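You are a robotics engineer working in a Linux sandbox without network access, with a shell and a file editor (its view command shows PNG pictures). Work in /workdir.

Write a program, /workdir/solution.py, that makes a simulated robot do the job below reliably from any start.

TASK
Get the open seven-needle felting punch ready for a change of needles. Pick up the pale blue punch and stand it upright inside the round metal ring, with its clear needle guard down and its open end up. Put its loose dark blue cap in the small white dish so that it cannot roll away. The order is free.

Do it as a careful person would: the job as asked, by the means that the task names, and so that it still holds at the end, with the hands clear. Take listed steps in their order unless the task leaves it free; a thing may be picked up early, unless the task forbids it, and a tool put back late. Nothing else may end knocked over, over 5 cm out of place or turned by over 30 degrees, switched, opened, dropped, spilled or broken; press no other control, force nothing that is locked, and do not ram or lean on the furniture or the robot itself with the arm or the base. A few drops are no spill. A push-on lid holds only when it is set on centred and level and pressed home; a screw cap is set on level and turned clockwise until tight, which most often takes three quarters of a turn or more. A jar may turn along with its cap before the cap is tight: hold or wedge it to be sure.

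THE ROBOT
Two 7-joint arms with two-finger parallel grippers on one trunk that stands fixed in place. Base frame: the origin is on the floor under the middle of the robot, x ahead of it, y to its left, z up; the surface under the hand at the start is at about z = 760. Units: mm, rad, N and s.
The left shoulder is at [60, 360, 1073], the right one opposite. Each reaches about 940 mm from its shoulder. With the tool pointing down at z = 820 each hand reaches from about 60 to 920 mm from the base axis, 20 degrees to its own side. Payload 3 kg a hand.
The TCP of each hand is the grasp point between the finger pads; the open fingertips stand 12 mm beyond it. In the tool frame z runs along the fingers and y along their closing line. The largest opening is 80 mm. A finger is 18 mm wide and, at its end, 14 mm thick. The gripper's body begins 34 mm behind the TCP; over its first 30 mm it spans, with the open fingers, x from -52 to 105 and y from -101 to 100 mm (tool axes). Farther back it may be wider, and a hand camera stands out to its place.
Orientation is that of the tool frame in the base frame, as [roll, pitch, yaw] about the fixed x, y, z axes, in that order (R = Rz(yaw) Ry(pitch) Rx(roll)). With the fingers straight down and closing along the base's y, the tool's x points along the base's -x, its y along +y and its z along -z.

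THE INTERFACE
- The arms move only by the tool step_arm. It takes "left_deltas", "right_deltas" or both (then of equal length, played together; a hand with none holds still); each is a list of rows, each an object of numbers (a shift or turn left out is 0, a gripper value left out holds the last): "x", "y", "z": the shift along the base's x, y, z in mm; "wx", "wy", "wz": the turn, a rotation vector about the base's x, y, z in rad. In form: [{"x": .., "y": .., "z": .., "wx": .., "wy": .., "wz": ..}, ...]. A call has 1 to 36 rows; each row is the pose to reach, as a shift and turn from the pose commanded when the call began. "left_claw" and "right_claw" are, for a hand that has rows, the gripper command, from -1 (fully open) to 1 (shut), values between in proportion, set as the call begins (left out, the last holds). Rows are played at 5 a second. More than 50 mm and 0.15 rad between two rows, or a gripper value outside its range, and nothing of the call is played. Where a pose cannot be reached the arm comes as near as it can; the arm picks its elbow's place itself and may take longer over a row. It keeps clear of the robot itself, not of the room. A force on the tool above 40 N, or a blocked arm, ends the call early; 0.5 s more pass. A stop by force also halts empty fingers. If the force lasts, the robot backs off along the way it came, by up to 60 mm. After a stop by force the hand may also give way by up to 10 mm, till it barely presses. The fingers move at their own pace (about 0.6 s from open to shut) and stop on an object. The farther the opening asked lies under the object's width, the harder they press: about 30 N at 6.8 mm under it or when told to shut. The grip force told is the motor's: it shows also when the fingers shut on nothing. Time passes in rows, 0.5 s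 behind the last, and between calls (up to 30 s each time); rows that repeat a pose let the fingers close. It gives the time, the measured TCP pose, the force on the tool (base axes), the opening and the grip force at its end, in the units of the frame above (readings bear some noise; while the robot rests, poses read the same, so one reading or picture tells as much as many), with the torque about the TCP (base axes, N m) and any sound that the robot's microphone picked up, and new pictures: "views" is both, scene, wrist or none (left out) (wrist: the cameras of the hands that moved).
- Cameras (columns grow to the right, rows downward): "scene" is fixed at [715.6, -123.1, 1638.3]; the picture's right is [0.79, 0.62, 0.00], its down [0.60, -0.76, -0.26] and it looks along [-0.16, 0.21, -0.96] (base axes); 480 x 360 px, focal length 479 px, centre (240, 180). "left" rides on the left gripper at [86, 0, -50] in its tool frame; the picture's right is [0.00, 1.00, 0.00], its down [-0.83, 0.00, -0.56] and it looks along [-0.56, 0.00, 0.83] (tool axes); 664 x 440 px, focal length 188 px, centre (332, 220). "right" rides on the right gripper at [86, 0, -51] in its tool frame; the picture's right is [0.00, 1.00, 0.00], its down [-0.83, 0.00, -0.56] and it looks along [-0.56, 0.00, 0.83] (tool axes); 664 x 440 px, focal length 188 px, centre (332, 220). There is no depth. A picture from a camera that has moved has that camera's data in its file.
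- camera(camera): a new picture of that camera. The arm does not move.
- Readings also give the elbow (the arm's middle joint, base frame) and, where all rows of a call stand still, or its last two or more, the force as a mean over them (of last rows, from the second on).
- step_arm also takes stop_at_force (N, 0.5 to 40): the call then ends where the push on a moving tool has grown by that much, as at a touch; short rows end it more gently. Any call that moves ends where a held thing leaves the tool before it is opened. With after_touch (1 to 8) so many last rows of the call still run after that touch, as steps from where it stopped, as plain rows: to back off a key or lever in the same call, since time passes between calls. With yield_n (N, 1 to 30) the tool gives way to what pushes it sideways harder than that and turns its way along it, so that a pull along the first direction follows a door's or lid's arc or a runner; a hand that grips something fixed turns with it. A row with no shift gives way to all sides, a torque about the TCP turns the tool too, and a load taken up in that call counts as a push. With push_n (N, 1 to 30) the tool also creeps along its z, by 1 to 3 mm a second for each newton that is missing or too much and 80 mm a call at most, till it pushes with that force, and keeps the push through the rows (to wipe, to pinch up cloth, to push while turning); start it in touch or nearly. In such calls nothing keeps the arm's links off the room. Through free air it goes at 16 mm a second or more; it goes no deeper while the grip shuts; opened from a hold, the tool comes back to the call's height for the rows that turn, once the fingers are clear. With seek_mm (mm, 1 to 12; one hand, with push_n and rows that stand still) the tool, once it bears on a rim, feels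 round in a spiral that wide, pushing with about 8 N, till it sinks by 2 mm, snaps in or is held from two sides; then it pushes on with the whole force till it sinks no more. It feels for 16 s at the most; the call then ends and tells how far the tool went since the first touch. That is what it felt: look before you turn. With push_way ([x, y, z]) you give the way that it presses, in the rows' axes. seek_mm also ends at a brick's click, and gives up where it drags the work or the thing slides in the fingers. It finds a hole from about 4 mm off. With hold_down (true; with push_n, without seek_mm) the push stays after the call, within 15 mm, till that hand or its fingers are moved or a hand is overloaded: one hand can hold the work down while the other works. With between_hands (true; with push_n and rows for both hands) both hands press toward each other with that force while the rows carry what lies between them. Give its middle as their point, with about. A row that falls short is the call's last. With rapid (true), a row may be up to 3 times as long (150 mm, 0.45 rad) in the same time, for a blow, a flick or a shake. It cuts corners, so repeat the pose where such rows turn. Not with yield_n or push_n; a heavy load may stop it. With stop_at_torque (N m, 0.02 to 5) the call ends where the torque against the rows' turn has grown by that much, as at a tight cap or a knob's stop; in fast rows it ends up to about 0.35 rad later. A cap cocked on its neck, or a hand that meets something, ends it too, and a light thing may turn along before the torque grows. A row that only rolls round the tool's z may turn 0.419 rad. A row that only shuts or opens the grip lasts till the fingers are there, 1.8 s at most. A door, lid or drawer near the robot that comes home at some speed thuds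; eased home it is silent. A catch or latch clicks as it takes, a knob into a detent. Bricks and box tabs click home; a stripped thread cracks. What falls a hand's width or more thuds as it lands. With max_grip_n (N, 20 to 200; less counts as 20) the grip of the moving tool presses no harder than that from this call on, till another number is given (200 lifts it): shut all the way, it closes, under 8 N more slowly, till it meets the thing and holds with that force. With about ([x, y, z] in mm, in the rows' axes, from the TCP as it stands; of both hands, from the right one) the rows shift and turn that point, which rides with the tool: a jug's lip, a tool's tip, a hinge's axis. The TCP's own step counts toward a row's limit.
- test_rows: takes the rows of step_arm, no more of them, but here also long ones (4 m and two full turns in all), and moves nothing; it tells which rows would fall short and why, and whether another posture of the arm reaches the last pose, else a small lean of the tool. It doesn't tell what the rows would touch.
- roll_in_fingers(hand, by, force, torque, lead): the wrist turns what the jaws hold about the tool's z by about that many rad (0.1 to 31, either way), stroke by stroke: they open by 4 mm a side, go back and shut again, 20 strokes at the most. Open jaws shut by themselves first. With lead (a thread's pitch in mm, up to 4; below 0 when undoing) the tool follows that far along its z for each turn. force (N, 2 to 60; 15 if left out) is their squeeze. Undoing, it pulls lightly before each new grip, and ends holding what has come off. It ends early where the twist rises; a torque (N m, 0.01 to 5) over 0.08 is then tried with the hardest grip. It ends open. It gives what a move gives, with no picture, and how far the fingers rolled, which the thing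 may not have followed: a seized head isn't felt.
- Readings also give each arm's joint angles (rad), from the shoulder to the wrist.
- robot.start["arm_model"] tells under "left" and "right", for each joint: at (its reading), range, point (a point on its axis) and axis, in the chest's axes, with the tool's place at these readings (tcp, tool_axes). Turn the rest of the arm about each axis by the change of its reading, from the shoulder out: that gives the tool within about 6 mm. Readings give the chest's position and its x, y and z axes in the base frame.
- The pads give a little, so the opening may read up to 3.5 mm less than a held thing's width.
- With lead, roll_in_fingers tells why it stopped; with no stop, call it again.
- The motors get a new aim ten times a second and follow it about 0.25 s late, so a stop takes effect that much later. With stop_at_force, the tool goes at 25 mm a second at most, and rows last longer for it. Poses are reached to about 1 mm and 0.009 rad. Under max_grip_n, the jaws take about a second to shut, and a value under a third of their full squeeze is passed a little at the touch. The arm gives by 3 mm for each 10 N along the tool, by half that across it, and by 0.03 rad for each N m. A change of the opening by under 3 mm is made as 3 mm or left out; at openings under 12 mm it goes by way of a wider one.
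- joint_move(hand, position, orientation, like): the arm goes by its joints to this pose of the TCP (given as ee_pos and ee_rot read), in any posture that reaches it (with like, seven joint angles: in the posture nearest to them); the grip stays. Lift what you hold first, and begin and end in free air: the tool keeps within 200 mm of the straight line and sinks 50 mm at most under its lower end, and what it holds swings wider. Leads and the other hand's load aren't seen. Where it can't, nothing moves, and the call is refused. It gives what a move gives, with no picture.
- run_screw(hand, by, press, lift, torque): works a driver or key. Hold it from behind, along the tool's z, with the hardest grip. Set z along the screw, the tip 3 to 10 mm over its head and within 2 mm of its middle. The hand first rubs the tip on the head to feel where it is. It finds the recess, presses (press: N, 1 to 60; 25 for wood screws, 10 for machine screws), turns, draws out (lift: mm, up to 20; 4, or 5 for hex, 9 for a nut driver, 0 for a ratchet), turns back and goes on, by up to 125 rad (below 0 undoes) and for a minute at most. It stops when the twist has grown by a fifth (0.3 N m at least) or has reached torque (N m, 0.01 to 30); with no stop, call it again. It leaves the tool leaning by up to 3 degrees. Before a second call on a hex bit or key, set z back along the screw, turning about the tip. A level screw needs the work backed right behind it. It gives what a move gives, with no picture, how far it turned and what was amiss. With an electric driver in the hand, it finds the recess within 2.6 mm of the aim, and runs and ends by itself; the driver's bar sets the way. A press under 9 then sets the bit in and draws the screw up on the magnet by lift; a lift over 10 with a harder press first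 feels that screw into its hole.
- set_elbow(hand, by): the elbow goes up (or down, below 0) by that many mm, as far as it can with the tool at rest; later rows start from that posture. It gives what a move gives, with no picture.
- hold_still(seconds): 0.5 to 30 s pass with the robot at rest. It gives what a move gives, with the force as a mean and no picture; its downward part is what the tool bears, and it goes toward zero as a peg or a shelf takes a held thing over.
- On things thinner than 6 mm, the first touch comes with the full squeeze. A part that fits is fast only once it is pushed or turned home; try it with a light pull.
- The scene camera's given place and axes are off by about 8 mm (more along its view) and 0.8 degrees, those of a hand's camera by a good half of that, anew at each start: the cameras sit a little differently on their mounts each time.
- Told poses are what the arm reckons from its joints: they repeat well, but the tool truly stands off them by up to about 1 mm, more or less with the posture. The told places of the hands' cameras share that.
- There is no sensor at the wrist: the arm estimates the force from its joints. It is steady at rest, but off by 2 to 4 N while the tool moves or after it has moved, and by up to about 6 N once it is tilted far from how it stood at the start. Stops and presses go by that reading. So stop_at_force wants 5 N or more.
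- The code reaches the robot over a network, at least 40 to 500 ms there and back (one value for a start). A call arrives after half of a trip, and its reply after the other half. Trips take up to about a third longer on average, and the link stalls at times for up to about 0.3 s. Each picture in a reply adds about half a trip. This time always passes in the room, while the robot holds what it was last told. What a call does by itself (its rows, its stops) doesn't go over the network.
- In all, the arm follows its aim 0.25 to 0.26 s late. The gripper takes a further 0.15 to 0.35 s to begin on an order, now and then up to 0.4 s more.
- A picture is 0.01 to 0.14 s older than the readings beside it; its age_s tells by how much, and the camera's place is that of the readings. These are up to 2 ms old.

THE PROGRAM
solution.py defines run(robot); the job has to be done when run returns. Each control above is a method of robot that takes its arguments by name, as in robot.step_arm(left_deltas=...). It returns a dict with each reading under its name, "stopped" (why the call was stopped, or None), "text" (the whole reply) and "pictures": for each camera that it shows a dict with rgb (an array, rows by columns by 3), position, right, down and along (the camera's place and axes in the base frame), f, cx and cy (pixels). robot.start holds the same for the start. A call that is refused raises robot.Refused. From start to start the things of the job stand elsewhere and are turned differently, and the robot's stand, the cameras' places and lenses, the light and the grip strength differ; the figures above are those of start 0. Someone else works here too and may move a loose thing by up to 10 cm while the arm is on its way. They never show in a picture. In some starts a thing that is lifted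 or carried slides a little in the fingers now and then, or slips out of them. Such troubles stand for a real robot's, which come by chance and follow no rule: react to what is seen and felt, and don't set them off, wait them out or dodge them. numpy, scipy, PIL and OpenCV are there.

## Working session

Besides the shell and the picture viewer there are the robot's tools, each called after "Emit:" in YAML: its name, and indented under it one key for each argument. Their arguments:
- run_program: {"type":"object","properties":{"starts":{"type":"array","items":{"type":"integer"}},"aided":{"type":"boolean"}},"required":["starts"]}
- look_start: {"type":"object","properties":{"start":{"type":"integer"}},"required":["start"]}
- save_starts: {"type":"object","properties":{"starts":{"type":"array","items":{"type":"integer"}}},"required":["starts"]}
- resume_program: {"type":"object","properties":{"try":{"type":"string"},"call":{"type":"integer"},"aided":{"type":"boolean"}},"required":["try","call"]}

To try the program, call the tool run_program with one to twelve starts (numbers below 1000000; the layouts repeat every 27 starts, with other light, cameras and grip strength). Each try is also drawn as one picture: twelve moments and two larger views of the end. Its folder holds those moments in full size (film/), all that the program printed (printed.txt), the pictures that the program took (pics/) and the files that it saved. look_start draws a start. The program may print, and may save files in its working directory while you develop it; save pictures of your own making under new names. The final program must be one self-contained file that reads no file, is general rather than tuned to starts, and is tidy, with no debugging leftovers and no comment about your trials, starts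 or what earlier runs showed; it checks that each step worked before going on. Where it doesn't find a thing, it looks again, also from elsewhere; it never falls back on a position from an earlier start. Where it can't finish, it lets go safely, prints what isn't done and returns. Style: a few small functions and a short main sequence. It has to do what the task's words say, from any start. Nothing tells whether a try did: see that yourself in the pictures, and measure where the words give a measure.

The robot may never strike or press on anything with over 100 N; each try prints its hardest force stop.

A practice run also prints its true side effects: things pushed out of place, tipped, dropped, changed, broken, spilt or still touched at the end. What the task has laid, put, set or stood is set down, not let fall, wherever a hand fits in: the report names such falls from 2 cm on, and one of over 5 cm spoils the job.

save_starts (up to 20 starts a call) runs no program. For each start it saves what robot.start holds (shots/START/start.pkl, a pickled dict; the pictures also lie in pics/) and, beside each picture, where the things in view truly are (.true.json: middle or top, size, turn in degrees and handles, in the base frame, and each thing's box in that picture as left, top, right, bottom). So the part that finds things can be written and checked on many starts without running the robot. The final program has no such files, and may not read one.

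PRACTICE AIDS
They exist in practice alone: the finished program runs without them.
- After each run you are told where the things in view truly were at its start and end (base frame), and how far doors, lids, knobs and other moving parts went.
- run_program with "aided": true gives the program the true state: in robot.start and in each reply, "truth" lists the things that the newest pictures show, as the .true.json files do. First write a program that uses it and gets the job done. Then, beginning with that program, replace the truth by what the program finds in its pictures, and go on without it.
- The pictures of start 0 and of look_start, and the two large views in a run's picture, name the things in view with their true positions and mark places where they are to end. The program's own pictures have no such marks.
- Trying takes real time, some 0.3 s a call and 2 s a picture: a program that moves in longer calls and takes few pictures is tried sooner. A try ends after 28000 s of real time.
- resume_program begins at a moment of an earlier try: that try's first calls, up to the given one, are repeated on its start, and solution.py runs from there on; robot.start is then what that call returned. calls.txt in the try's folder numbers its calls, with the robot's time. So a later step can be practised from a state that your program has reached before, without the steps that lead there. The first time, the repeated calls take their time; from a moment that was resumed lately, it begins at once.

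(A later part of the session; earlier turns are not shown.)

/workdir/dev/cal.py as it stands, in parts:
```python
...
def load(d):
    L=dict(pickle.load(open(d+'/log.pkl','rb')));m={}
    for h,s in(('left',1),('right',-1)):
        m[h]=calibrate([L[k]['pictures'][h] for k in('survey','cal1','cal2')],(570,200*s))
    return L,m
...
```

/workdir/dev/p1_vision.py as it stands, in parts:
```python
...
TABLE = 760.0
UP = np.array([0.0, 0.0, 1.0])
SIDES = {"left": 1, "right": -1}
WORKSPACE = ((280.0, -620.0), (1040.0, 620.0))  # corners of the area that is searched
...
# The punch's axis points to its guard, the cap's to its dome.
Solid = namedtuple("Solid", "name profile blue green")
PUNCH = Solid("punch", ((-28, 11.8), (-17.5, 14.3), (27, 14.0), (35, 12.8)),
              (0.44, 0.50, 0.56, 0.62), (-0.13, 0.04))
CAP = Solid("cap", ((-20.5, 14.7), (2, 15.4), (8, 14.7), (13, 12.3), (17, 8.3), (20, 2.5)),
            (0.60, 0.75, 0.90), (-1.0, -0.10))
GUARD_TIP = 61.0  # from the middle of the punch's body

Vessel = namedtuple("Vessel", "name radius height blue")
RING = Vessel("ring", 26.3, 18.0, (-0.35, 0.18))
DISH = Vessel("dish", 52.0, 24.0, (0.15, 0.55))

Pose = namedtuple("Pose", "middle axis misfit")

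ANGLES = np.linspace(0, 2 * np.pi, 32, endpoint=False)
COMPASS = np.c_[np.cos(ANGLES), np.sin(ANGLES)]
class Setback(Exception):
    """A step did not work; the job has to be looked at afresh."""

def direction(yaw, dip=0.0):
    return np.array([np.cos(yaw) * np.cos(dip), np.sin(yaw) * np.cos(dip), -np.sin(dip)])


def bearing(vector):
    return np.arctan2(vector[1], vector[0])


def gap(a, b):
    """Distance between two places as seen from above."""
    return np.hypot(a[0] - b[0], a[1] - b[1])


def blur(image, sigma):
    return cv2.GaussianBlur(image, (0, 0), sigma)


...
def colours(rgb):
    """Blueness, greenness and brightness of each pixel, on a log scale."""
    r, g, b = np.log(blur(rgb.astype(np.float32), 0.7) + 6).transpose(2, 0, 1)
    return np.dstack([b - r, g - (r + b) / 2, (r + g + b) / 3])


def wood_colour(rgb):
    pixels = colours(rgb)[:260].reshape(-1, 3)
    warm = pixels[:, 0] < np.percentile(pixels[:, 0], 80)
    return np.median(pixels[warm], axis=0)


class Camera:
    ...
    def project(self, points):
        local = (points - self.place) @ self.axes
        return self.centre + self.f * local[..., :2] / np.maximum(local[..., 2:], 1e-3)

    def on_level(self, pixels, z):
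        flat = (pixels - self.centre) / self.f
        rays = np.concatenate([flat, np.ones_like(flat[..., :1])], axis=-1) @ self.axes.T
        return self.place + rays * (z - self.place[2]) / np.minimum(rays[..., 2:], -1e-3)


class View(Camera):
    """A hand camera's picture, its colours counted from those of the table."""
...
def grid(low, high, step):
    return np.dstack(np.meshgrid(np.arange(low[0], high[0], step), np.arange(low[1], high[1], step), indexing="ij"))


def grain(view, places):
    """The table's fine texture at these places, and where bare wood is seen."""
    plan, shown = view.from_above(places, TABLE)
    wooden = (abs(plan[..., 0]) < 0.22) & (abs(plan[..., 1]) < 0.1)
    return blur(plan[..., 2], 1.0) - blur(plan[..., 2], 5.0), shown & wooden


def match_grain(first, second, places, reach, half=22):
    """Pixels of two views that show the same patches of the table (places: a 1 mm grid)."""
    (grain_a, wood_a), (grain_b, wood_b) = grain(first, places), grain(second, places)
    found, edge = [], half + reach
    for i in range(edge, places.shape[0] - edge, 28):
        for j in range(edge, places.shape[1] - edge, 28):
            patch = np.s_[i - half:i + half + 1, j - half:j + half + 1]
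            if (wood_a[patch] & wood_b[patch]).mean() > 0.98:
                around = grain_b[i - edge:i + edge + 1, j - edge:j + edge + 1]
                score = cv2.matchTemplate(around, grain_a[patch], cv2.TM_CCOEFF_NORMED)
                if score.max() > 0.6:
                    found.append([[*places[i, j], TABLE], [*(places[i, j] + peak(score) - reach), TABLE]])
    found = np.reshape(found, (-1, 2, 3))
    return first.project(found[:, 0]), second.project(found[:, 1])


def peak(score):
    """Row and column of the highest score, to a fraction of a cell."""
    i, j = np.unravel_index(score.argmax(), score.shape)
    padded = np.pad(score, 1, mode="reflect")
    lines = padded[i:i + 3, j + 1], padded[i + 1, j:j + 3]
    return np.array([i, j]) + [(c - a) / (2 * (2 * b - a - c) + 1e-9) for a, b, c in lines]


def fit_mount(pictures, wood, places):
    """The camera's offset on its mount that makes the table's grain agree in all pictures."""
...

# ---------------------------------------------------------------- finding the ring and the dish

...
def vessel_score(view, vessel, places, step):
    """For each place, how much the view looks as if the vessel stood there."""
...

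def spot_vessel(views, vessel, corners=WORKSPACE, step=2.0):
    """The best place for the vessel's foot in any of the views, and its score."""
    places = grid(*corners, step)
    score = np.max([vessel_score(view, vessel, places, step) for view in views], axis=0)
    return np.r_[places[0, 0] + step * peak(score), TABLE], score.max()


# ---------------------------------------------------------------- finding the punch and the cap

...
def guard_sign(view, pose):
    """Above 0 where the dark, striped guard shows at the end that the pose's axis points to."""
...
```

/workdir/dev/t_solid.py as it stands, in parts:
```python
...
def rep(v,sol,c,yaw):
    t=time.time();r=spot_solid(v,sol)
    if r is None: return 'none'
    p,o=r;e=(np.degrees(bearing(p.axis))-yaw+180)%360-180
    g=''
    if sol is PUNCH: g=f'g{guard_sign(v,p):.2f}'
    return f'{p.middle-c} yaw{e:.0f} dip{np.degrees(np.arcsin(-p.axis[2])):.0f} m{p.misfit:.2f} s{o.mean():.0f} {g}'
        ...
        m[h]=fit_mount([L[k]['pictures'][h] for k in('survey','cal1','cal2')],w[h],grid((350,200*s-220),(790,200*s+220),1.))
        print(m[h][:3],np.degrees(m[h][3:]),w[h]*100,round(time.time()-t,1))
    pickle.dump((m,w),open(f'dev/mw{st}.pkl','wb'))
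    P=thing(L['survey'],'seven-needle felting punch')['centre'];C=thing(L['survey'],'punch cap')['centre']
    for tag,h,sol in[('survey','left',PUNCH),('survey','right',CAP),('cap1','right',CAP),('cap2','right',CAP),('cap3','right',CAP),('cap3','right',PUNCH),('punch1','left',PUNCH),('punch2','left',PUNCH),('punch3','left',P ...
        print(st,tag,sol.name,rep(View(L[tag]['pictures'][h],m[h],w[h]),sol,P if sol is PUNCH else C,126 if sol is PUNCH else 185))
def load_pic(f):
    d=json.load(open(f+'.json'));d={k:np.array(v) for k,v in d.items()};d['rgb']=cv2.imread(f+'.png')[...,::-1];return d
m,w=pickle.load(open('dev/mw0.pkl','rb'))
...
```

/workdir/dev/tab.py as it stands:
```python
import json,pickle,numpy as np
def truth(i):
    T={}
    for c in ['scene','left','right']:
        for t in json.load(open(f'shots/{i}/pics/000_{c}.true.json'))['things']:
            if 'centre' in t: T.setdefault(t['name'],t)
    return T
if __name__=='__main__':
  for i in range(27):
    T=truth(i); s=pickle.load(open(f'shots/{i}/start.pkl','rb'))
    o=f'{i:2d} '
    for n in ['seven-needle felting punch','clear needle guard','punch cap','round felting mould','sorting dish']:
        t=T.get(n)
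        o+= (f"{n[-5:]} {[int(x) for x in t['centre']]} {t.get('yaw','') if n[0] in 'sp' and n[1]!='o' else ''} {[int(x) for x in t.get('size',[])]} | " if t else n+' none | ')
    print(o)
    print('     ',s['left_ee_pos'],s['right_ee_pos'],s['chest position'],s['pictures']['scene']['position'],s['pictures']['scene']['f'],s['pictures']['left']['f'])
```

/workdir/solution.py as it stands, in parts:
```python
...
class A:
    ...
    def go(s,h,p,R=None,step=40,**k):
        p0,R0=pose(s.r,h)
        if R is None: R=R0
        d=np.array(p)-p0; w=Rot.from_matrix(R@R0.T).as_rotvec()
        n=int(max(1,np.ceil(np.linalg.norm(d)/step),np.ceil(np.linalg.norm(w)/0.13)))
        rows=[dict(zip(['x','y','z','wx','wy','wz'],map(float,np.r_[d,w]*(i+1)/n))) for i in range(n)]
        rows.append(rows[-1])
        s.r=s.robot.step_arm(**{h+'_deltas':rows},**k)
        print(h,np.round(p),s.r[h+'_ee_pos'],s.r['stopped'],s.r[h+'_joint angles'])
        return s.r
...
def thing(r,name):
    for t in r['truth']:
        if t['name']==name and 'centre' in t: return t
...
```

View /workdir/dev/v.png

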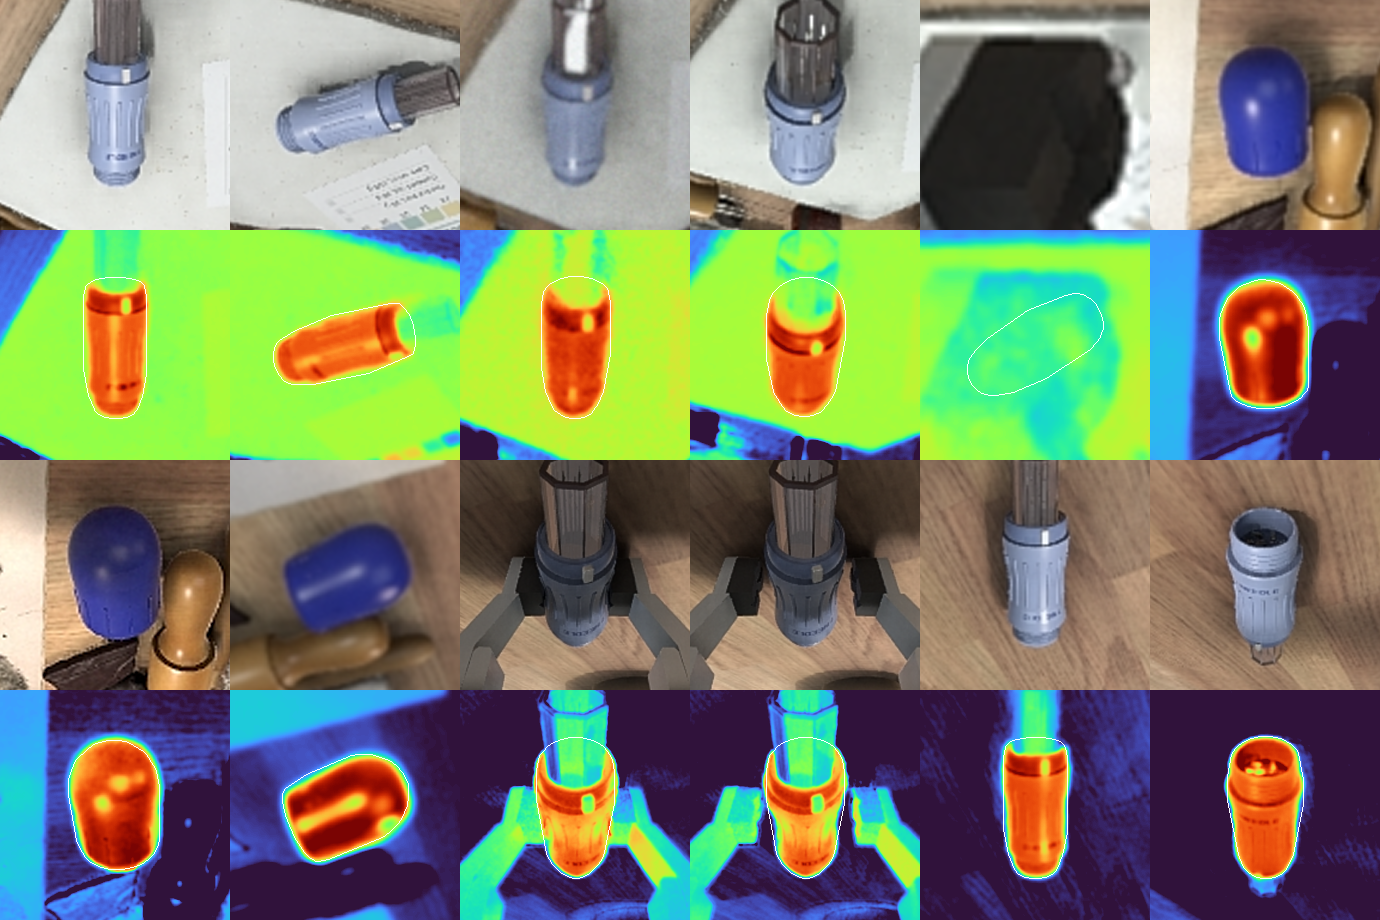

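```bash
cd /workdir; python3 - <<'E'
s=open('dev/p1_vision.py').read()
s=s[:s.index('# ---------------------------------------------------------------- finding the punch and the cap')]
s=s.replace('''              (0.44, 0.50, 0.56, 0.62), (-0.13, 0.04))''','''              (0.48, 0.55, 0.62), (-0.13, 0.04))''').replace("(0.60, 0.75, 0.90), (-1.0, -0.10))","(0.62, 0.85), (-1.0, -0.10))")
s=s.replace('''GUARD_TIP = 61.0  # from the middle of the punch's body
''','''GUARD_TIP = 61.0  # from the middle of the punch's body
GUARD_PROFILE = ((35, 9.3), (GUARD_TIP, 9.3))
''')
s=s.replace('''Pose = namedtuple("Pose", "middle axis misfit")''','''Lie = namedtuple("Lie", "middle axis misfit")  # how a solid lies or stands; misfit in pixels''')
s=s.replace('''def direction(yaw, dip=0.0):
    return np.array([np.cos(yaw) * np.cos(dip), np.sin(yaw) * np.cos(dip), -np.sin(dip)])
''','''def direction(yaw):
    return np.array([np.cos(yaw), np.sin(yaw), 0.0])


def unit(vector):
    return vector / np.linalg.norm(vector)


def wrap(angle):
    return (angle + np.pi) % (2 * np.pi) - np.pi


def around(place, reach):
    """Corners of the square that extends so far from the place."""
    return place[:2] - reach, place[:2] + reach
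''')
s=s.replace("around = grain_b[","window = grain_b[").replace("cv2.matchTemplate(around,","cv2.matchTemplate(window,")
s=s.replace('''# ---------------------------------------------------------------- finding the ring''','''def bare_table(views, places):
    """Where two of the views show the same wood at the table's level (places: a 1 mm grid)."""
    grains = [grain(view, places) for view in views]
    bare = np.zeros(places.shape[:2], bool)
    for (a, wood_a), (b, wood_b) in zip(grains, grains[1:] + grains[:1]):
        agreement = blur(a * b, 10) / np.sqrt(blur(a * a, 10) * blur(b * b, 10) + 1e-12)
        bare |= wood_a & wood_b & (agreement > 0.25)
    return cv2.morphologyEx(bare.astype(np.uint8), cv2.MORPH_CLOSE, np.ones((9, 9), np.uint8))


# ---------------------------------------------------------------- finding the ring''')
i=s.index('def spot_vessel')
s=s[:i]+'''def spot_vessel(view, vessel, corners=WORKSPACE):
    """The middle of the vessel's foot, or None if the view does not show it between the corners."""
    step = 2.0 if corners is WORKSPACE else 1.5
    places = grid(*corners, step)
    score = vessel_score(view, vessel, places, step)
    return np.r_[places[0, 0] + step * peak(score), TABLE] if score.max() > 0.5 else None


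# ---------------------------------------------------------------- finding the punch and the cap

def outlines(view, solid):
    """Blobs of the solid's colour, each as how far it extends in every compass direction."""
    blue, green = view.colours[..., 0].copy(), view.colours[..., 1]
    small, large = np.ones((3, 3), np.uint8), np.ones((7, 7), np.uint8)
    inner_side = blue > (cv2.dilate(blue, large) + cv2.erode(blue, large)) / 2
    for level in solid.blue:
        core = ((blue > level) & (green > solid.green[0]) & (green < solid.green[1])).astype(np.uint8)
        core = cv2.morphologyEx(cv2.medianBlur(core, 3), cv2.MORPH_CLOSE, small)
        mask = cv2.erode(core, small) | (cv2.dilate(core, small) & inner_side)
        for contour in cv2.findContours(mask, cv2.RETR_EXTERNAL, cv2.CHAIN_APPROX_SIMPLE)[0]:
            area = cv2.contourArea(contour)
            if area > 30 and area > 0.65 * cv2.contourArea(cv2.convexHull(contour)):
                yield (contour[:, 0] @ COMPASS.T).max(axis=0) + 0.3


def outline_of(view, solid, middle, axis):
    """The outline that the solid's blue part would have in this view."""
    across = unit(np.cross(axis, middle - view.place))
    spokes = COMPASS @ [across, np.cross(axis, across)]

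    def extents(profile):
        along, radius = np.array(profile).T[:, :, None, None]
        return view.project(middle + along * axis + radius * spokes) @ COMPASS.T

    blue = extents(solid.profile)
    if solid is PUNCH:  # the guard hides the far side of the collar
        behind_guard = (blue < extents(GUARD_PROFILE).max(axis=(0, 1))).all(axis=2)
        blue[behind_guard & (spokes @ (view.place - middle) < 0)] = -np.inf
    return blue.max(axis=(0, 1))


def outline_middle(outline):
    return 2 * outline @ COMPASS / len(COMPASS)


def fit_solid(sights, solid, guess, across=None, give=(100, 100, 6, 1, 0.03)):
    """The lie near the guess that best explains the outlines of (view, outline) pairs.

    give tells how freely it may shift along x, y and z, swing towards across, and tip about it.
    """
    if across is None:
        across = direction(bearing(guess.axis) + np.pi / 2)
    turns = np.array([across, np.cross(guess.axis, across)])
    give = np.r_[give, 0.2]

    def placed(change):
        return guess.middle + change[:3], unit(guess.axis + change[3:5] @ turns)

    def errors(change):
        off = [outline_of(view, solid, *placed(change)) + change[5] - seen for view, seen in sights]
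        return np.r_[np.concatenate(off), change / give]

    fit = least_squares(errors, np.zeros(6), loss="soft_l1", f_scale=0.8, x_scale=[1, 1, 1, 0.03, 0.03, 1],
                        ftol=1e-3, max_nfev=20)
    return Lie(*placed(fit.x), np.sqrt(2 * fit.cost / (len(COMPASS) * len(sights))))


def rough_lies(view, solid, outline):
    """Ways in which the solid could lie or stand to show about this outline, likeliest first."""
    pixel = outline_middle(outline)
    standing = (GUARD_TIP, -UP) if solid is PUNCH else (20.5, UP)
    lies = []
    for height, axis in [(18.0, direction(yaw)) for yaw in ANGLES[::2]] + [standing]:
        middle = view.on_level(pixel, TABLE + height)
        off = outline_of(view, solid, middle, axis) - outline
        lies.append(Lie(middle, axis, np.sqrt(np.mean((off - COMPASS @ outline_middle(off)) ** 2))))
    return sorted(lies, key=lambda lie: lie.misfit)


def guard_evidence(view, lie):
    """How much a stripe of other colour, as the guard makes, shows ahead of the punch's body."""
    across = unit(np.cross(lie.axis, lie.middle - view.place))
    points = lie.middle + np.arange(46.0, 60.0)[:, None, None] * lie.axis + np.arange(-16.0, 17.0)[:, None] * across
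    u, v = view.project(points).astype(np.float32).transpose(2, 0, 1)
    stripe = cv2.remap(view.colours, u, v, cv2.INTER_LINEAR, borderMode=cv2.BORDER_REPLICATE).mean(axis=0)
    steps = np.median(stripe[9:-9], axis=0) - [stripe[:4].mean(axis=0), stripe[-4:].mean(axis=0)]
    return min(np.linalg.norm(steps * [3, 3, 1], axis=1).min(), 0.6)


def spot_solid(view, solid, corners=WORKSPACE):
    """How the solid lies in one view and the outline that it shows, or None."""
    best, least_doubt = None, np.inf
    for outline in outlines(view, solid):
        place = view.on_level(outline_middle(outline), TABLE + 18)[:2]
        if (place < corners[0]).any() or (place > corners[1]).any():
            continue
        for guess in rough_lies(view, solid, outline)[:5]:
            if guess.misfit < 0.25 * outline.mean():
                lie = fit_solid([(view, outline)], solid, guess)
                doubt = lie.misfit / (0.5 + 0.025 * outline.mean())
                support = guard_evidence(view, lie) if solid is PUNCH and not stands(lie) else 0.0
                if doubt < 1 and doubt - 0.5 * support < least_doubt:
                    best, least_doubt = (lie, outline), doubt - 0.5 * support
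    return best


def stands(lie):
    return abs(lie.axis[2]) > 0.95
'''
open('dev/p1_vision.py','w').write(s)
t=open('dev/t_solid.py').read()
t=t.replace("g=f'g{guard_sign(v,p):.2f}'","g=f'g{guard_evidence(v,p):.2f}/{guard_evidence(v,Lie(p.middle+7*p.axis,-p.axis,0)):.2f}'")
t=t[:t.index('bad=0')]
t=t.replace("def load_pic","""    for t1,t2,h,sol,c in[('cap1','cap2','right',CAP,C),('punch3','punch2','left',PUNCH,P),('punch1','punch2','left',PUNCH,P)]:
        V=[View(L[t]['pictures'][h],m[h],w[h]) for t in(t1,t2)];S=[spot_solid(v,sol) for v in V]
        f=fit_solid([(v,s[1]) for v,s in zip(V,S)],sol,S[0][0]);print('   two',sol.name,f.middle-c,f.axis*100,round(f.misfit,2))
def load_pic""").replace("('survey','right',CAP),('cap1','right',CAP),('cap2','right',CAP),('cap3','right',CAP),","('cap1','right',CAP),").replace("        print(m[h][:3],np.degrees(m[h][3:]),w[h]*100,round(time.time()-t,1))\n","")
open('dev/t_solid.py','w').write(t)
E
time python3 dev/t_solid.py
```

```text
0 survey punch [ 15.8 -10.9 -13.1] yaw6 dip-6 m0.52 s10 g0.51/0.23
0 cap1 cap [ 0.5  0.2 -2.5] yaw-1 dip-1 m0.44 s20 
0 cap3 punch [ 1.5  4.5 -2.8] yaw-2 dip-0 m0.38 s20 g0.30/0.02
0 punch1 punch [ 3.2 -3.6 -8. ] yaw-0 dip-1 m0.39 s27 g0.36/0.02
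0 punch2 punch [ 0.7  0.2 -1.6] yaw-1 dip-1 m0.31 s37 g0.25/0.32
0 punch3 punch [ 4.4 -0.6 -5.3] yaw0 dip-0 m0.46 s25 g0.37/0.01
   two cap [-1.5  0.3  0.6] [-99.7  -8.    0.2] 0.65
   two punch [ 0.8  0.3 -1.5] [-58.1  81.4   0.1] 0.5
   two punch [ 1.5 -1.  -3. ] [-58.   81.5  -0.8] 0.73
11 survey punch [ 17.5  -9.6 -13. ] yaw5 dip-6 m0.49 s9 g0.44/0.23
11 cap1 cap [ 0.6  0.8 -0.7] yaw-0 dip-1 m0.29 s21 
11 cap3 punch [ 0.8  7.4 -3.1] yaw-2 dip0 m0.43 s20 g0.32/0.05
11 punch1 punch [-0.   0.  -1.4] yaw-1 dip-0 m0.40 s27 g0.11/0.26
11 punch2 punch [-0.5  0.7 -0.1] yaw-1 dip-2 m0.43 s34 g0.33/0.60
11 punch3 punch [ 3.5  0.  -4.1] yaw-0 dip-0 m0.44 s26 g0.43/0.03
   two cap [-0.7  0.6  1.2] [-99.6  -9.1   0.3] 0.58
   two punch [-0.5  0.8 -0. ] [-58.2  81.3   2.6] 0.49
   two punch [-0.9  1.2  0.3] [-57.9  81.4   3.7] 0.35
8 survey punch none
8 cap1 cap [-0.7  0.5 -0.5] yaw-1 dip-1 m0.37 s20 
8 cap3 punch [ 0.2  2.8 -0.5] yaw-2 dip-0 m0.45 s20 g0.29/0.04
8 punch1 punch [ 3.  -4.6 -2.9] yaw-0 dip-1 m0.45 s22 g0.45/0.60
8 punch2 punch [-0.5  0.5  1. ] yaw0 dip0 m0.43 s28 g0.60/0.59
8 punch3 punch [ 4.8 -2.1 -6. ] yaw0 dip-0 m0.51 s25 g0.41/0.02
   two cap [-1.8  0.5  1.2] [-99.7  -7.    2. ] 0.52
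   two punch [-0.2 -0.2  0.6] [-59.   80.7  -1.5] 0.73
   two punch [-0.9  0.6  1.1] [-58.6  81.    0.5] 0.72
032 none
034 [-0.  -1.1 -0.3] yaw1 dip-5 m0.57 s28 g0.60/0.15
037 [ 1.4  2.8 -2.9] yaw1 dip-2 m0.43 s34 g0.60/0.06
048 none
049 [-0.9 -2.1  2.8] yaw-169 dip76 m0.61 s14 g0.12/0.60
real	0m23.686s
user	0m22.955s
sys	0m1.095s
```

```bash
cd /workdir; cat > dev/t3.py <<'E'
import pickle,numpy as np,sys,time,os,json
sys.path.insert(0,'/workdir/dev');os.chdir('/workdir')
from p1_vision import *
np.set_printoptions(precision=1,suppress=True,linewidth=200)
def load_pic(f):
    d=json.load(open(f+'.json'));d={k:np.array(v) for k,v in d.items()};d['rgb']=cv2.imread(f+'.png')[...,::-1];return d
m,w=pickle.load(open('dev/mw0.pkl','rb'))
for n,c,a in(('048',[745,190,821],-UP),('049',[745,190,821],-UP),('034',[558,197,774.3],direction(1.15)),('037',[558,197,774.3],direction(1.15)),('045',[743,190,825],-UP)):
    v=View(load_pic(f'runs/006_start0/pics/{n}_left'),m['left'],w['left']);mo=outline_of(v,PUNCH,np.array(c,float),a)
    for o in outlines(v,PUNCH):
        if abs(o-mo).max()<25: print(n,(o-mo)[::2])
E
python3 dev/t3.py
```

```text
049 [ 0.5  1.4  1.5  0.7 -1.8 -3.5 -2.7  0.1  0.  -0.3 -1.2 -1.2 -1.1 -1.  -0.7  0.8]
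049 [ 0.5 -0.7 -4.1 -7.8 -9.8 -7.2 -4.1 -0.5 -1.  -0.4 -1.2 -1.2 -1.1 -1.  -0.7  0.8]
049 [ 0.5 -1.1 -4.8 -8.6 -9.8 -8.3 -5.5 -1.8 -2.  -1.  -1.2 -1.2 -1.1 -1.  -0.7  0.4]
034 [ 1.1  0.2  0.1 -0.1 -0.6 -0.8 -1.2 -1.   0.3 -0.1 -0.9 -1.8 -2.7 -2.4 -1.  -0.2]
034 [ 0.1  0.2 -0.6 -0.1 -1.6 -0.8 -1.2 -1.   0.3 -0.5 -1.6 -2.7 -3.7 -2.7 -1.7 -0.2]
034 [ 0.1 -0.9 -1.3 -1.  -1.6 -1.2 -1.9 -1.1 -0.7 -0.9 -2.3 -3.6 -4.7 -4.2 -2.4 -1.1]
037 [-0.4  1.   0.5  0.2 -0.6  0.6  0.2  1.4  0.7 -0.1 -0.6  0.1 -0.4 -0.4 -0.7 -0.8]
037 [-1.4  0.8  0.5  0.2 -0.6  0.6  0.2  0.7  0.7 -0.8 -0.6 -0.1 -0.4 -0.5 -0.7 -1.3]
037 [-2.4 -0.1 -0.2  0.  -0.6 -0.3 -0.5 -0.9 -0.3 -0.9 -1.3 -0.8 -1.4 -1.1 -1.4 -2.3]
045 [ 1.7  3.5  3.4  1.5  0.7  0.9  2.8  3.   0.9  1.3 -2.3 -1.8 -1.3 -1.1 -1.3  2.4]
045 [ 1.7  3.5  3.4  1.  -0.3  0.9  2.8  3.   0.9  1.3 -2.3 -1.8 -1.3 -1.1 -1.3  2.4]
045 [ 1.7  3.5  2.7 -0.3 -1.3 -0.   1.4  2.1 -1.1 -0.9 -2.3 -2.  -2.3 -1.6 -1.3  1.7]
```

```bash
cd /workdir; python3 - <<'E'
s=open('dev/p1_vision.py').read()
s=s.replace("(0.48, 0.55, 0.62), (-0.13, 0.04))","(0.22, 0.34, 0.48, 0.56), (-0.14, 0.04))")
open('dev/p1_vision.py','w').write(s)
E
cat > dev/p2_job.py <<'E'


# ---------------------------------------------------------------- the hands
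# A pose is (x, y, z, yaw, lean, roll). With all angles at 0 the fingers point down and the
# camera, behind them, faces along x. A lean above 0 tips the fingers forward, away from it.

def pose_at(place, yaw, lean=0.0, roll=0.0):
    return np.r_[place, yaw, lean, roll]


def shifted(pose, shift):
    return pose + np.r_[shift, 0, 0, 0]


def at_height(pose, z):
    return shifted(pose, (z - pose[2]) * UP)


def tool_axes(pose):
    return Rotation.from_euler("ZYX", pose[3:] * [1, -1, 1]).as_matrix() * [-1, 1, -1]


class Hand:
    """One arm with its gripper and camera."""

    def __init__(self, robot, name):
        self.robot, self.name, self.side = robot, name, SIDES[name]
        self.shoulder = np.array([60.0, 360.0 * self.side, 1073.0])
        self.rest = pose_at([470, 330 * self.side, 1080], -0.4 * self.side)
        self.mount, self.wood = np.zeros(6), None
        self.taken_at = None  # the pose in which the held thing was gripped
        self.pose = np.zeros(6)
        self.note(robot.start, 0.0)
        self.posture = robot.start[name + "_joint angles"]

    def note(self, reply, yaw):
        """Take over a reply's readings; of the equivalent yaws, the one nearest to the given."""
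        axes = Rotation.from_euler("xyz", reply[self.name + "_ee_rot"]).as_matrix()
        angles = Rotation.from_matrix(axes * [-1, 1, -1]).as_euler("ZYX") * [1, -1, 1]
        self.pose = pose_at(reply[self.name + "_ee_pos"], yaw + wrap(angles[0] - yaw), *angles[1:])
        self.width = reply[self.name + "_width"]

    def outward(self, place):
        return bearing(place[:3] - self.shoulder)

    def wrist_yaw(self, place, yaw):
        """The equivalent of this yaw that lies in the wrist's range when the hand is at the place."""
        middle = self.outward(place) - 0.785 * self.side
        return middle + wrap(yaw - middle)

    def rows(self, poses):
        back = tool_axes(self.pose).T
        steps = [np.r_[(pose - self.pose)[:3], Rotation.from_matrix(tool_axes(pose) @ back).as_rotvec()]
                 for pose in poses]
        return {self.name + "_deltas": [dict(zip(("x", "y", "z", "wx", "wy", "wz"), step.tolist())) for step in steps]}

    def can_reach(self, *poses):
        """Whether the arm can go through these poses, one after the other."""
        path = [self.pose]
        for pose in poses:
            count = 1 + int(np.linalg.norm((pose - path[-1])[3:]) / 0.6)
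            path.extend(np.linspace(path[-1], pose, count + 1)[1:])
        reply = self.robot.test_rows(**self.rows(path[1:]))
        return not any("short" in key for key in reply)

    def play(self, poses, **options):
        reply = self.robot.step_arm(**self.rows(poses), **options)
        self.note(reply, poses[-1][3])
        if self.taken_at is not None and self.width < 18:
            self.taken_at = None
            raise Setback("what was held has slipped out")
        return reply["stopped"]

    def move(self, goal, pace=45.0):
        """Go straight to the goal, starting and ending gently; pace is the most mm in a row."""
        change = goal - self.pose
        count = 2 + int(1.6 * max(np.linalg.norm(change[:3]) / pace, np.linalg.norm(change[3:]) / 0.125))
        shares = (1 - np.cos(np.linspace(0, np.pi, count + 1)[1:])) / 2
        for part in np.array_split(self.pose + np.outer(np.r_[shares, 1], change), 1 + count // 24):
            stopped = self.play(part)
            if stopped:
                raise Setback(stopped)
        if np.linalg.norm((self.pose - goal)[:3]) > 6:
            raise Setback(f"the {self.name} arm fell short")

    def feel(self, goal, pace, force):
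        """Go straight to the goal until something is touched; returns the mm left to go."""
        count = int(np.clip(np.linalg.norm((goal - self.pose)[:3]) / pace, 1, 35))
        self.play([*np.linspace(self.pose, goal, count + 1)[1:], goal], stop_at_force=force)
        return np.linalg.norm((goal - self.pose)[:3])

    def travel(self, goal):
        """Bring the empty hand to the goal over everything on the table."""
        if self.pose[2] < TRAVEL_HEIGHT - 10:
            self.move(at_height(self.pose, TRAVEL_HEIGHT), 30)
        self.move(at_height(goal, max(goal[2], TRAVEL_HEIGHT)))
        if goal[2] < TRAVEL_HEIGHT:
            self.move(goal, 30)

    def set_fingers(self, width, **options):
        self.play([self.pose] * 5, **{self.name + "_claw": 1 - width / 40}, **options)

    def grip(self, solid):
        self.set_fingers(0, max_grip_n=solid.grip_force)
        if abs(self.width - solid.width) > 4:
            raise Setback(f"the fingers did not close on the {solid.name}")
        self.taken_at = self.pose

    def release(self, width):
        self.taken_at = None
        self.set_fingers(width)

    def picture(self):
        picture = self.robot.camera(camera=self.name)["pictures"][self.name]
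        if self.wood is None:
            self.wood = wood_colour(picture["rgb"])
        return picture

    def look(self):
        return View(self.picture(), self.mount, self.wood)

    def park(self):
        if np.linalg.norm((self.pose - self.rest)[:3]) > 10:
            self.travel(self.rest)
        if self.width < 75:
            self.set_fingers(80)


# ---------------------------------------------------------------- looking around

def survey(hand):
    """Calibrate the hand's camera on the table's grain; returns a 1 mm grid and its bare part."""
    for y in (200, 320, 100):
        middle = np.array([570, y * hand.side, TABLE + 170])
        places = grid(*around(middle, 270), 1.0)
        hand.park()
        pictures = [hand.picture()]
        for yaw in (-0.9, 0.9):
            hand.travel(pose_at(middle, yaw * hand.side))
            pictures.append(hand.picture())
        mount = fit_mount(pictures, hand.wood, places)
        if mount is not None:
            hand.mount = mount
            hand.park()
            return places, bare_table([View(picture, mount, hand.wood) for picture in pictures], places)
    raise Setback(f"the {hand.name} camera could not be calibrated")


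def spot(view, thing, corners=WORKSPACE):
    """Where the view shows the thing, or None."""
    if isinstance(thing, Vessel):
        return spot_vessel(view, thing, corners)
    found = spot_solid(view, thing, corners)
    return found and found[0].middle


def search(hands, thing):
    """Roughly where the thing is, from the hands' rests or else from other lookouts."""
    for lookout in (None, *LOOKOUTS):
        for hand in hands:
            if lookout is not None:
                hand.travel(pose_at(lookout[:3], lookout[3]) * [1, hand.side, 1, hand.side, 1, 1])
            place = spot(hand.look(), thing)
            hand.park()
            if place is not None:
                return place
    raise Setback(f"the {thing.name} is nowhere to be seen")


def look_over(hand, place, height=135.0):
    """A view of the place from as nearly above as the arm reaches."""
    yaw = hand.outward(place)
    beyond = min(45.0, 765.0 - gap(place, hand.shoulder))
    hand.travel(pose_at(np.r_[place[:2], TABLE + 15 + height] + beyond * direction(yaw), yaw))
    return hand.look()


def inspect(hand, solid, place):
    """A close look at the solid near the place: its lie and the (view, outline) behind it."""
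    for height in (135.0, 135.0, 190.0):
        view = look_over(hand, place, height)
        found = spot_solid(view, solid, around(place, 150))
        if found and gap(found[0].middle, place) < 40:
            return found[0], (view, found[1])
        place = found[0].middle if found else place
    raise Setback(f"the {solid.name} is not where it was seen")


def sight_vessel(hand, vessel, place, viewpoint):
    """With a thing in hand, find the vessel near the place from the pose viewpoint(place)."""
    for _ in range(3):
        pose = viewpoint(place)
        for rise in (0, 100, 200):
            hand.move(shifted(pose, rise * UP), CARRY_PACE)
            found = spot_vessel(hand.look(), vessel, around(place, 180))
            if found is not None:
                break
        else:
            break
        if rise == 0 and gap(found, place) < 25:
            return found
        place = found
    raise Setback(f"the {vessel.name} is not where it was seen")


# ---------------------------------------------------------------- picking up and setting down

def grip_pose(hand, lie, style, along=0.0):
    """The pose that grips across the lie's axis, so far along it from its middle.

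    style is (facing, lean, roll): facing is 1 or -1 to face with or against the axis, and the
    lean counts from square to the axis. For a standing thing, facing is the yaw itself.
    """
    facing, lean, roll = style
    if stands(lie):
        pose = pose_at(lie.middle + along * lie.axis, facing, lean, roll)
    else:
        yaw = hand.wrist_yaw(lie.middle, bearing(facing * lie.axis))
        pose = pose_at(lie.middle + along * lie.axis, yaw, lean + np.arcsin(facing * lie.axis[2]), roll)
    return shifted(pose, -2.5 * tool_axes(pose)[:, 2])


def reachable_style(hand, lie):
    """The most upright grip that the arm reaches with some length to spare, or None."""
    outward = hand.outward(lie.middle)
    if stands(lie):
        return outward, 0.0, 0.0
    ahead = lie.axis @ direction(outward)
    aside = np.cross(lie.axis, direction(outward))[2]
    for effort in np.arange(0.0, 0.71, 0.1):
        for facing in sorted((1, -1), key=lambda sign: -sign * ahead):
            style = facing, effort * np.sign(facing * ahead), min(effort, 0.15) * facing * aside
            pose = grip_pose(hand, lie, style)
            if hand.can_reach(shifted(pose, HOVER * UP), shifted(pose, 8 * direction(outward))):
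                return style
    return None


def reach_round(hand, solid, lie, sight, style, along=0.0):
    """Bring the open fingers round the solid after a second look from just above it."""
    hand.set_fingers(solid.opening)
    hand.travel(shifted(grip_pose(hand, lie, style, along), HOVER * UP))
    view = hand.look()
    found = spot_solid(view, solid, around(lie.middle, 30))
    if found:
        lie = fit_solid([sight, (view, found[1])], solid, lie)
    if not found or lie.misfit > 1.1:
        raise Setback(f"the {solid.name} has moved")
    pose = grip_pose(hand, lie, style, along)
    hand.move(shifted(pose, 35 * UP), 20)
    short = hand.feel(pose, 4, 7)
    if short > 6:
        raise Setback(f"something is in the fingers' way at the {solid.name}")
    if short > 1.8:
        hand.move(shifted(hand.pose, UP))
    return lie


def set_down(hand, pose, opening):
    """Lower the held thing to about the pose until it rests, and let go."""
    short = hand.feel(shifted(pose, 6 * UP), 4, 7)
    if short > 14:
        raise Setback("something is in the way underneath")
    if short < 2:
        hand.feel(shifted(pose, -12 * UP), 0.7, 5)
    hand.release(opening)
    hand.move(shifted(hand.pose, HOVER * UP), 15)


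def back_off(hand):
    """Return whatever is held to where it was taken from, and park the hand."""
    if hand.taken_at is not None:
        height = max(hand.pose[2], TABLE + GUARD_TIP + CLEARANCE)
        hand.move(at_height(hand.pose, height), CARRY_PACE)
        hand.move(at_height(hand.taken_at, height), CARRY_PACE)
        set_down(hand, hand.taken_at, hand.width + 12)
    elif hand.width < 36:
        hand.release(42)
    hand.park()


# ---------------------------------------------------------------- the cap

def take_cap(hand, lie, sight, along):
    """Grip the cap by an end, draw it clear of its neighbours, and grip it again in the middle."""
    style = reachable_style(hand, lie)
    if style is None:
        raise Setback("the cap is out of reach")
    along = 0.0 if stands(lie) else along
    lie = reach_round(hand, CAP, lie, sight, style, along)
    free = hand.pose
    hand.grip(CAP)
    if along:
        hand.move(shifted(free, 1.1 * along * lie.axis + UP), 4)
        hand.release(CAP.opening)
        hand.move(free, 5)
        hand.grip(CAP)


def put_cap_in_dish(hands, attempt):
    """Returns whether the cap was found lying in the dish; otherwise it is put there."""
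    place, dish = search(hands, CAP), search(hands, DISH)
    hand = min(hands, key=lambda hand: max(gap(place, hand.shoulder), gap(dish, hand.shoulder)))
    lie, sight = inspect(hand, CAP, place)
    if gap(lie.middle, dish) < DISH.radius:
        dish = spot_vessel(sight[0], DISH, around(lie.middle, 120))
        if dish is None:
            raise Setback("the dish is not where it was seen")
        if gap(lie.middle, dish) < DISH.radius - 15:
            return True
    take_cap(hand, lie, sight, CAP_GRIPS[attempt % len(CAP_GRIPS)])
    lean = hand.pose[4]
    height = TABLE + 18 + CLEARANCE
    hand.move(at_height(hand.pose, height), 15)

    def over(place, beyond, lean):
        yaw = hand.outward(place)
        return pose_at(np.r_[place[:2], height] + beyond * direction(yaw), yaw, lean)

    dish = sight_vessel(hand, DISH, dish, lambda place: over(place, 70, -0.35))
    pose = over(dish, 0, min(lean, 0.2))
    hand.move(pose, CARRY_PACE)
    set_down(hand, at_height(pose, TABLE + (26.5 if stands(lie) else 21.5)), CAP.opening)
    return False


# ---------------------------------------------------------------- the punch

def free_place(hands, table, vessels):
    """A place on the bare table, clear of the vessels, that the hands reach with ease."""
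    places, bare = table
    room = cv2.distanceTransform(np.pad(bare, 1), cv2.DIST_L2, 5)[1:-1, 1:-1]
    for vessel, place in vessels:
        room = np.minimum(room, np.linalg.norm(places - place[:2], axis=2) - vessel.radius)
    score = np.minimum(room, 125.0)
    for hand in hands:
        reach = np.linalg.norm(places - hand.shoulder[:2], axis=2)
        score = score - 0.05 * abs(reach - 560) - np.maximum(abs(reach - 570) - 120, 0)
    best = np.unravel_index(score.argmax(), score.shape)
    if room[best] < 70:
        raise Setback("there is no free place to lay the punch down")
    return np.r_[places[best], TABLE]


def lay_out_punch(hands, stander, place, table, vessels):
    """Move the punch to a free place where the stander can grip it at a slant; returns the place."""
    for hand in sorted(hands, key=lambda hand: hand is not stander):
        lie, sight = inspect(hand, PUNCH, place)
        style = reachable_style(hand, lie)
        if style is not None:
            break
        hand.park()
    else:
        raise Setback("the punch is out of reach")
    goal = free_place({hand, stander}, table, vessels)
    reach_round(hand, PUNCH, lie, sight, style)
    hand.grip(PUNCH)
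    axis = direction(stander.outward(goal) + 1.3 * stander.side)
    pose = grip_pose(hand, Lie(goal + PUNCH.width / 2 * UP, axis, 0), (*style[:2], 0.0))
    height = max(pose[2] + CLEARANCE, hand.pose[2] + 20)
    hand.move(at_height(hand.pose, height), 15)
    hand.move(at_height(pose, height), CARRY_PACE)
    set_down(hand, pose, PUNCH.opening)
    if hand is not stander:
        hand.park()
    return goal


def punch_in_fingers(hand, expected):
    """How the punch sits in the fingers, in the tool's axes, judged from its outline."""
    view, axes, place = hand.look(), tool_axes(hand.pose), hand.pose[:3]
    guesses = [Lie(place + axes @ expected.middle, axes @ Rotation.from_euler("y", turn).apply(expected.axis), 0)
               for turn in (0.0, -0.2, 0.2)]
    usual = outline_of(view, PUNCH, *guesses[0][:2])
    fits = [fit_solid([(view, outline)], PUNCH, guess, axes[:, 1], (8, 8, 8, 0.02, 0.15))
            for outline in outlines(view, PUNCH) if abs(outline - usual).max() < 40 for guess in guesses]
    best = min(fits, key=lambda fit: fit.misfit, default=None)
    if best is None or best.misfit > 1.3:
        raise Setback("the punch does not sit in the fingers as it should")
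    return Lie(axes.T @ (best.middle - place), axes.T @ best.axis, best.misfit)


def upright_pose(held, tip, yaw):
    """The pose in which the held punch is upright with its guard's tip at the given place."""
    pose = pose_at(tip, yaw, np.arctan2(held.axis[2], -held.axis[0]) - np.pi / 2)
    return shifted(pose, -tool_axes(pose) @ (held.middle + GUARD_TIP * held.axis))


def ring_viewpoint(held, ring, yaw):
    return upright_pose(held, ring + 115 * direction(yaw) + CLEARANCE * UP, yaw)


def standing_yaw(hand, held, ring, dish):
    """A yaw for standing the punch that the arm can reach and that keeps the hand off the dish."""
    usual = np.clip(1.75 + (gap(ring, hand.shoulder) - 550) / 500, 1.5, 2.25)
    for turn in (0.0, 0.25, -0.25, 0.5, -0.5, -0.8, -1.1):
        yaw = hand.outward(ring) + (usual + turn) * hand.side
        under_hand = [ring + back * direction(yaw) for back in (50, 80, 110)]
        if min(gap(place, dish) for place in under_hand) < DISH.radius + 25:
            continue
        down = upright_pose(held, ring, yaw)
        if hand.can_reach(ring_viewpoint(held, ring, yaw), shifted(down, CLEARANCE * UP), down,
                          shifted(down, 50 * direction(yaw))):
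            return yaw
    raise Setback("the ring is out of reach")


def take_punch_at_a_slant(hand, lie, sight):
    """Grip the punch so that the hand clears the table both as it lies and as it stands."""
    yaw = hand.outward(lie.middle) + 1.8 * hand.side
    style = (yaw, SLANT - np.pi / 2, 0.0) if stands(lie) else (1, SLANT, 0.0)
    if not hand.can_reach(shifted(grip_pose(hand, lie, style), HOVER * UP), grip_pose(hand, lie, style)):
        raise Setback("the punch cannot be gripped at a slant where it is")
    lie = reach_round(hand, PUNCH, lie, sight, style)
    hand.grip(PUNCH)
    axes = tool_axes(hand.pose)
    axis = -UP if stands(lie) else direction(hand.pose[3])
    return Lie(axes.T @ (lie.middle - hand.pose[:3]) * [1, 0, 1], axes.T @ axis, 0)


def stand_in_ring(hand, held, ring, dish):
    """Swing the held punch upright, carry it to the ring and stand it there."""
    hand.move(shifted(hand.pose, CLEARANCE * UP), 15)
    hand.move(upright_pose(held, np.r_[hand.pose[:2], TABLE + CLEARANCE], hand.pose[3]), CARRY_PACE)
    yaw = standing_yaw(hand, held, ring, dish)
    ring = sight_vessel(hand, RING, ring, lambda place: ring_viewpoint(held, place, yaw))
    hand.move(upright_pose(held, ring + CLEARANCE * UP, yaw), 15)
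    held = punch_in_fingers(hand, held)
    hand.move(upright_pose(held, ring + 25 * UP, yaw), 15)
    if hand.feel(upright_pose(held, ring + 4 * UP, yaw), 3, 7) > 5:
        raise Setback("something is in the way in the ring")
    held = punch_in_fingers(hand, held)
    hand.feel(upright_pose(held, ring - UP, yaw), 0.5, 5)
    hand.release(70)
    hand.move(shifted(hand.pose, 45 * direction(yaw) + 15 * UP), 10)


def put_punch_in_ring(hands, tables):
    """Returns whether the punch was found standing in the ring; otherwise it is stood there."""
    place, ring = search(hands, PUNCH), search(hands, RING)
    hand = min(hands, key=lambda hand: gap(ring, hand.shoulder) - 250 * (hand.name == "left"))
    dish = search(hands, DISH)
    lie, sight = inspect(hand, PUNCH, place)
    if stands(lie):
        ring = spot_vessel(sight[0], RING, around(ring, 120))
        if ring is not None and gap(lie.middle, ring) < RING.radius - 10:
            return True
    else:
        place = lay_out_punch(hands, hand, lie.middle, tables[hand], [(RING, ring), (DISH, dish)])
        lie, sight = inspect(hand, PUNCH, place)
    stand_in_ring(hand, take_punch_at_a_slant(hand, lie, sight), ring, dish)
    return False


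# ---------------------------------------------------------------- the job

def persist(hands, step, attempts=7):
    """Repeat the step until it finds its work done; returns whether it did."""
    for attempt in range(attempts):
        try:
            if step(attempt):
                return True
        except Setback as setback:
            print("Setback:", setback)
        finally:
            for hand in hands:
                back_off(hand)
    return False


def run(robot):
    hands = [Hand(robot, name) for name in SIDES]
    for hand in hands:
        hand.park()
    tables = {hand: survey(hand) for hand in hands}
    cap_done = persist(hands, lambda attempt: put_cap_in_dish(hands, attempt))
    punch_done = persist(hands, lambda attempt: put_punch_in_ring(hands, tables))
    print("cap", cap_done, "punch", punch_done)
E
python3 - <<'E'
s=open('/workdir/dev/p1_vision.py').read()
s=s.replace('"name profile blue green")','"name profile blue green width opening grip_force")')
s=s.replace("(0.22, 0.34, 0.48, 0.56), (-0.14, 0.04))","(0.22, 0.34, 0.48, 0.56), (-0.14, 0.04), width=27.5, opening=48.0, grip_force=35)")
s=s.replace("(0.62, 0.85), (-1.0, -0.10))","(0.62, 0.85), (-1.0, -0.10), width=29.5, opening=39.0, grip_force=24)")
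s=s.replace('''ANGLES = np''','''TRAVEL_HEIGHT = TABLE + 145  # of an empty hand
HOVER = 60.0  # above a grip, for the last look
CLEARANCE = 40.0  # between the table and a carried thing
CARRY_PACE = 28.0
SLANT = 0.35  # of the grip in which the punch is stood up
CAP_GRIPS = (13.5, 13.5, 0.0, -13.5)  # places along the cap to try, one attempt after the other
LOOKOUTS = ((640, 200, 1020, -0.5), (430, 150, 1020, 0.0), (620, 420, 1020, 0.2), (560, 60, 1080, 0.0))

ANGLES = np''')
open('/workdir/dev/p1_vision.py','w').write(s)
E
cat > dev/p3_debug.py <<'E'


import pickle, sys, traceback
np.set_printoptions(precision=1, suppress=True, linewidth=170)
LOG = []; TRUTH = {}; LINES = []
NAMES = {'punch': 'seven-needle felting punch', 'cap': 'punch cap', 'ring': 'round felting mould', 'dish': 'sorting dish'}
def say(*a): LINES.append(' '.join(str(x) for x in a))
print = say
class Spy:
    def __init__(s, robot): s.robot = robot; s.start = robot.start; s.Refused = robot.Refused; s.time = 0; s.n = 0
    def __getattr__(s, name):
        def call(**k):
            r = getattr(s.robot, name)(**k); s.n += 1; s.time = r.get('time_s', s.time)
            who = '/'.join(f.name for f in traceback.extract_stack()[:-1][-5:] if f.name not in ('play', 'picture', 'call', 'look', 'wrapped', '<lambda>', 'persist', 'run'))
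            if name == 'camera':
                now = {}
                for t in r.get('truth', []):
                    for key, full in NAMES.items():
                        if t['name'] == full and 'centre' in t: now[key] = t
                    if t['name'] == 'clear needle guard': now['guard'] = t
                for key, t in now.items():
                    if key in ('ring', 'dish') and key in TRUTH and gap(t['centre'], TRUTH[key]['centre']) > 3: say('  !!', key, 'moved', TRUTH[key]['centre'], t['centre'])
                TRUTH.update(now); h = [h for h in HANDS if h.name == k['camera']][0]
                pic = dict(r['pictures'][k['camera']]); pic['rgb'] = cv2.imencode('.png', pic['rgb'])[1]
                LOG.append(dict(n=s.n, who=who, hand=h.name, pic=pic, mount=h.mount, wood=h.wood, pose=h.pose, held=h.taken_at is not None, truth=now, width=h.width))
            elif name == 'test_rows':
                bad = [v for kk, v in r.items() if 'short' in kk]
                say(f'{s.n} test', who, str(bad)[:110] if bad else 'ok')
            else:
                h = 'left' if 'left_deltas' in k or k.get('hand') == 'left' else 'right'
                say(f'{s.n} t{s.time:.0f}', h[0], who[-42:], np.round(r[h + '_ee_pos']), 'q', np.array(r[h + '_joint angles']), 'w', r[h + '_width'], 'Fz', r[h + '_ft_force'][2], ('STOP ' + r['stopped'][:150]) if r['stopped'] else '', r.get('sound', ''))
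            return r
        return call
def show(x):
    if isinstance(x, Lie): return f'Lie({x.middle} {x.axis*100} m{x.misfit:.2f})'
    if isinstance(x, tuple) and len(x) and isinstance(x[0], Lie): return show(x[0])
    return str(x)
def watch(name, which):
    f = globals()[name]
    def wrapped(*a, **k):
        r = f(*a, **k); key = which(a); t = TRUTH.get(key)
        extra = ''
        if name == 'punch_in_fingers':
            h = a[0]; ax = tool_axes(h.pose); extra = f'gamma {np.degrees(np.arctan2(r.axis[2], -r.axis[0])):.1f} lean {np.degrees(h.pose[4]):.1f} world {h.pose[:3] + ax @ r.middle}'
        say('   =', name, key, show(r), extra, '| true', t and (t['centre'], t.get('yaw'), t.get('tilt')))
        return r
    globals()[name] = wrapped
for _n in ('search', 'inspect', 'sight_vessel', 'reach_round'): watch(_n, lambda a: a[1].name)
watch('punch_in_fingers', lambda a: 'punch'); watch('free_place', lambda a: None)
HANDS = []; _init = Hand.__init__
def _init2(s, *a): _init(s, *a); HANDS.append(s)
Hand.__init__ = _init2
_run = run
def run(robot):
    spy = Spy(robot)
    try: _run(spy)
    except Exception: say(traceback.format_exc())
    finally:
        pickle.dump(LOG, open('log.pkl', 'wb')); open('trace.txt', 'w').write('\n'.join(LINES) + '\n')
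        sys.stdout.write('\n'.join(l[:200] for l in LINES if l.startswith(('Setback', 'Trace', '  !!', 'cap', 'Done', 'Not'))) + '\n')
E
cat > dev/build.sh <<'E'
cd /workdir; if [ "$1" = final ]; then cat dev/p1_vision.py dev/p2_job.py > solution.py; else cat dev/p1_vision.py dev/p2_job.py dev/p3_debug.py > solution.py; fi; python3 -c "import solution"
E
sh dev/build.sh
```

```text
(no output)
```

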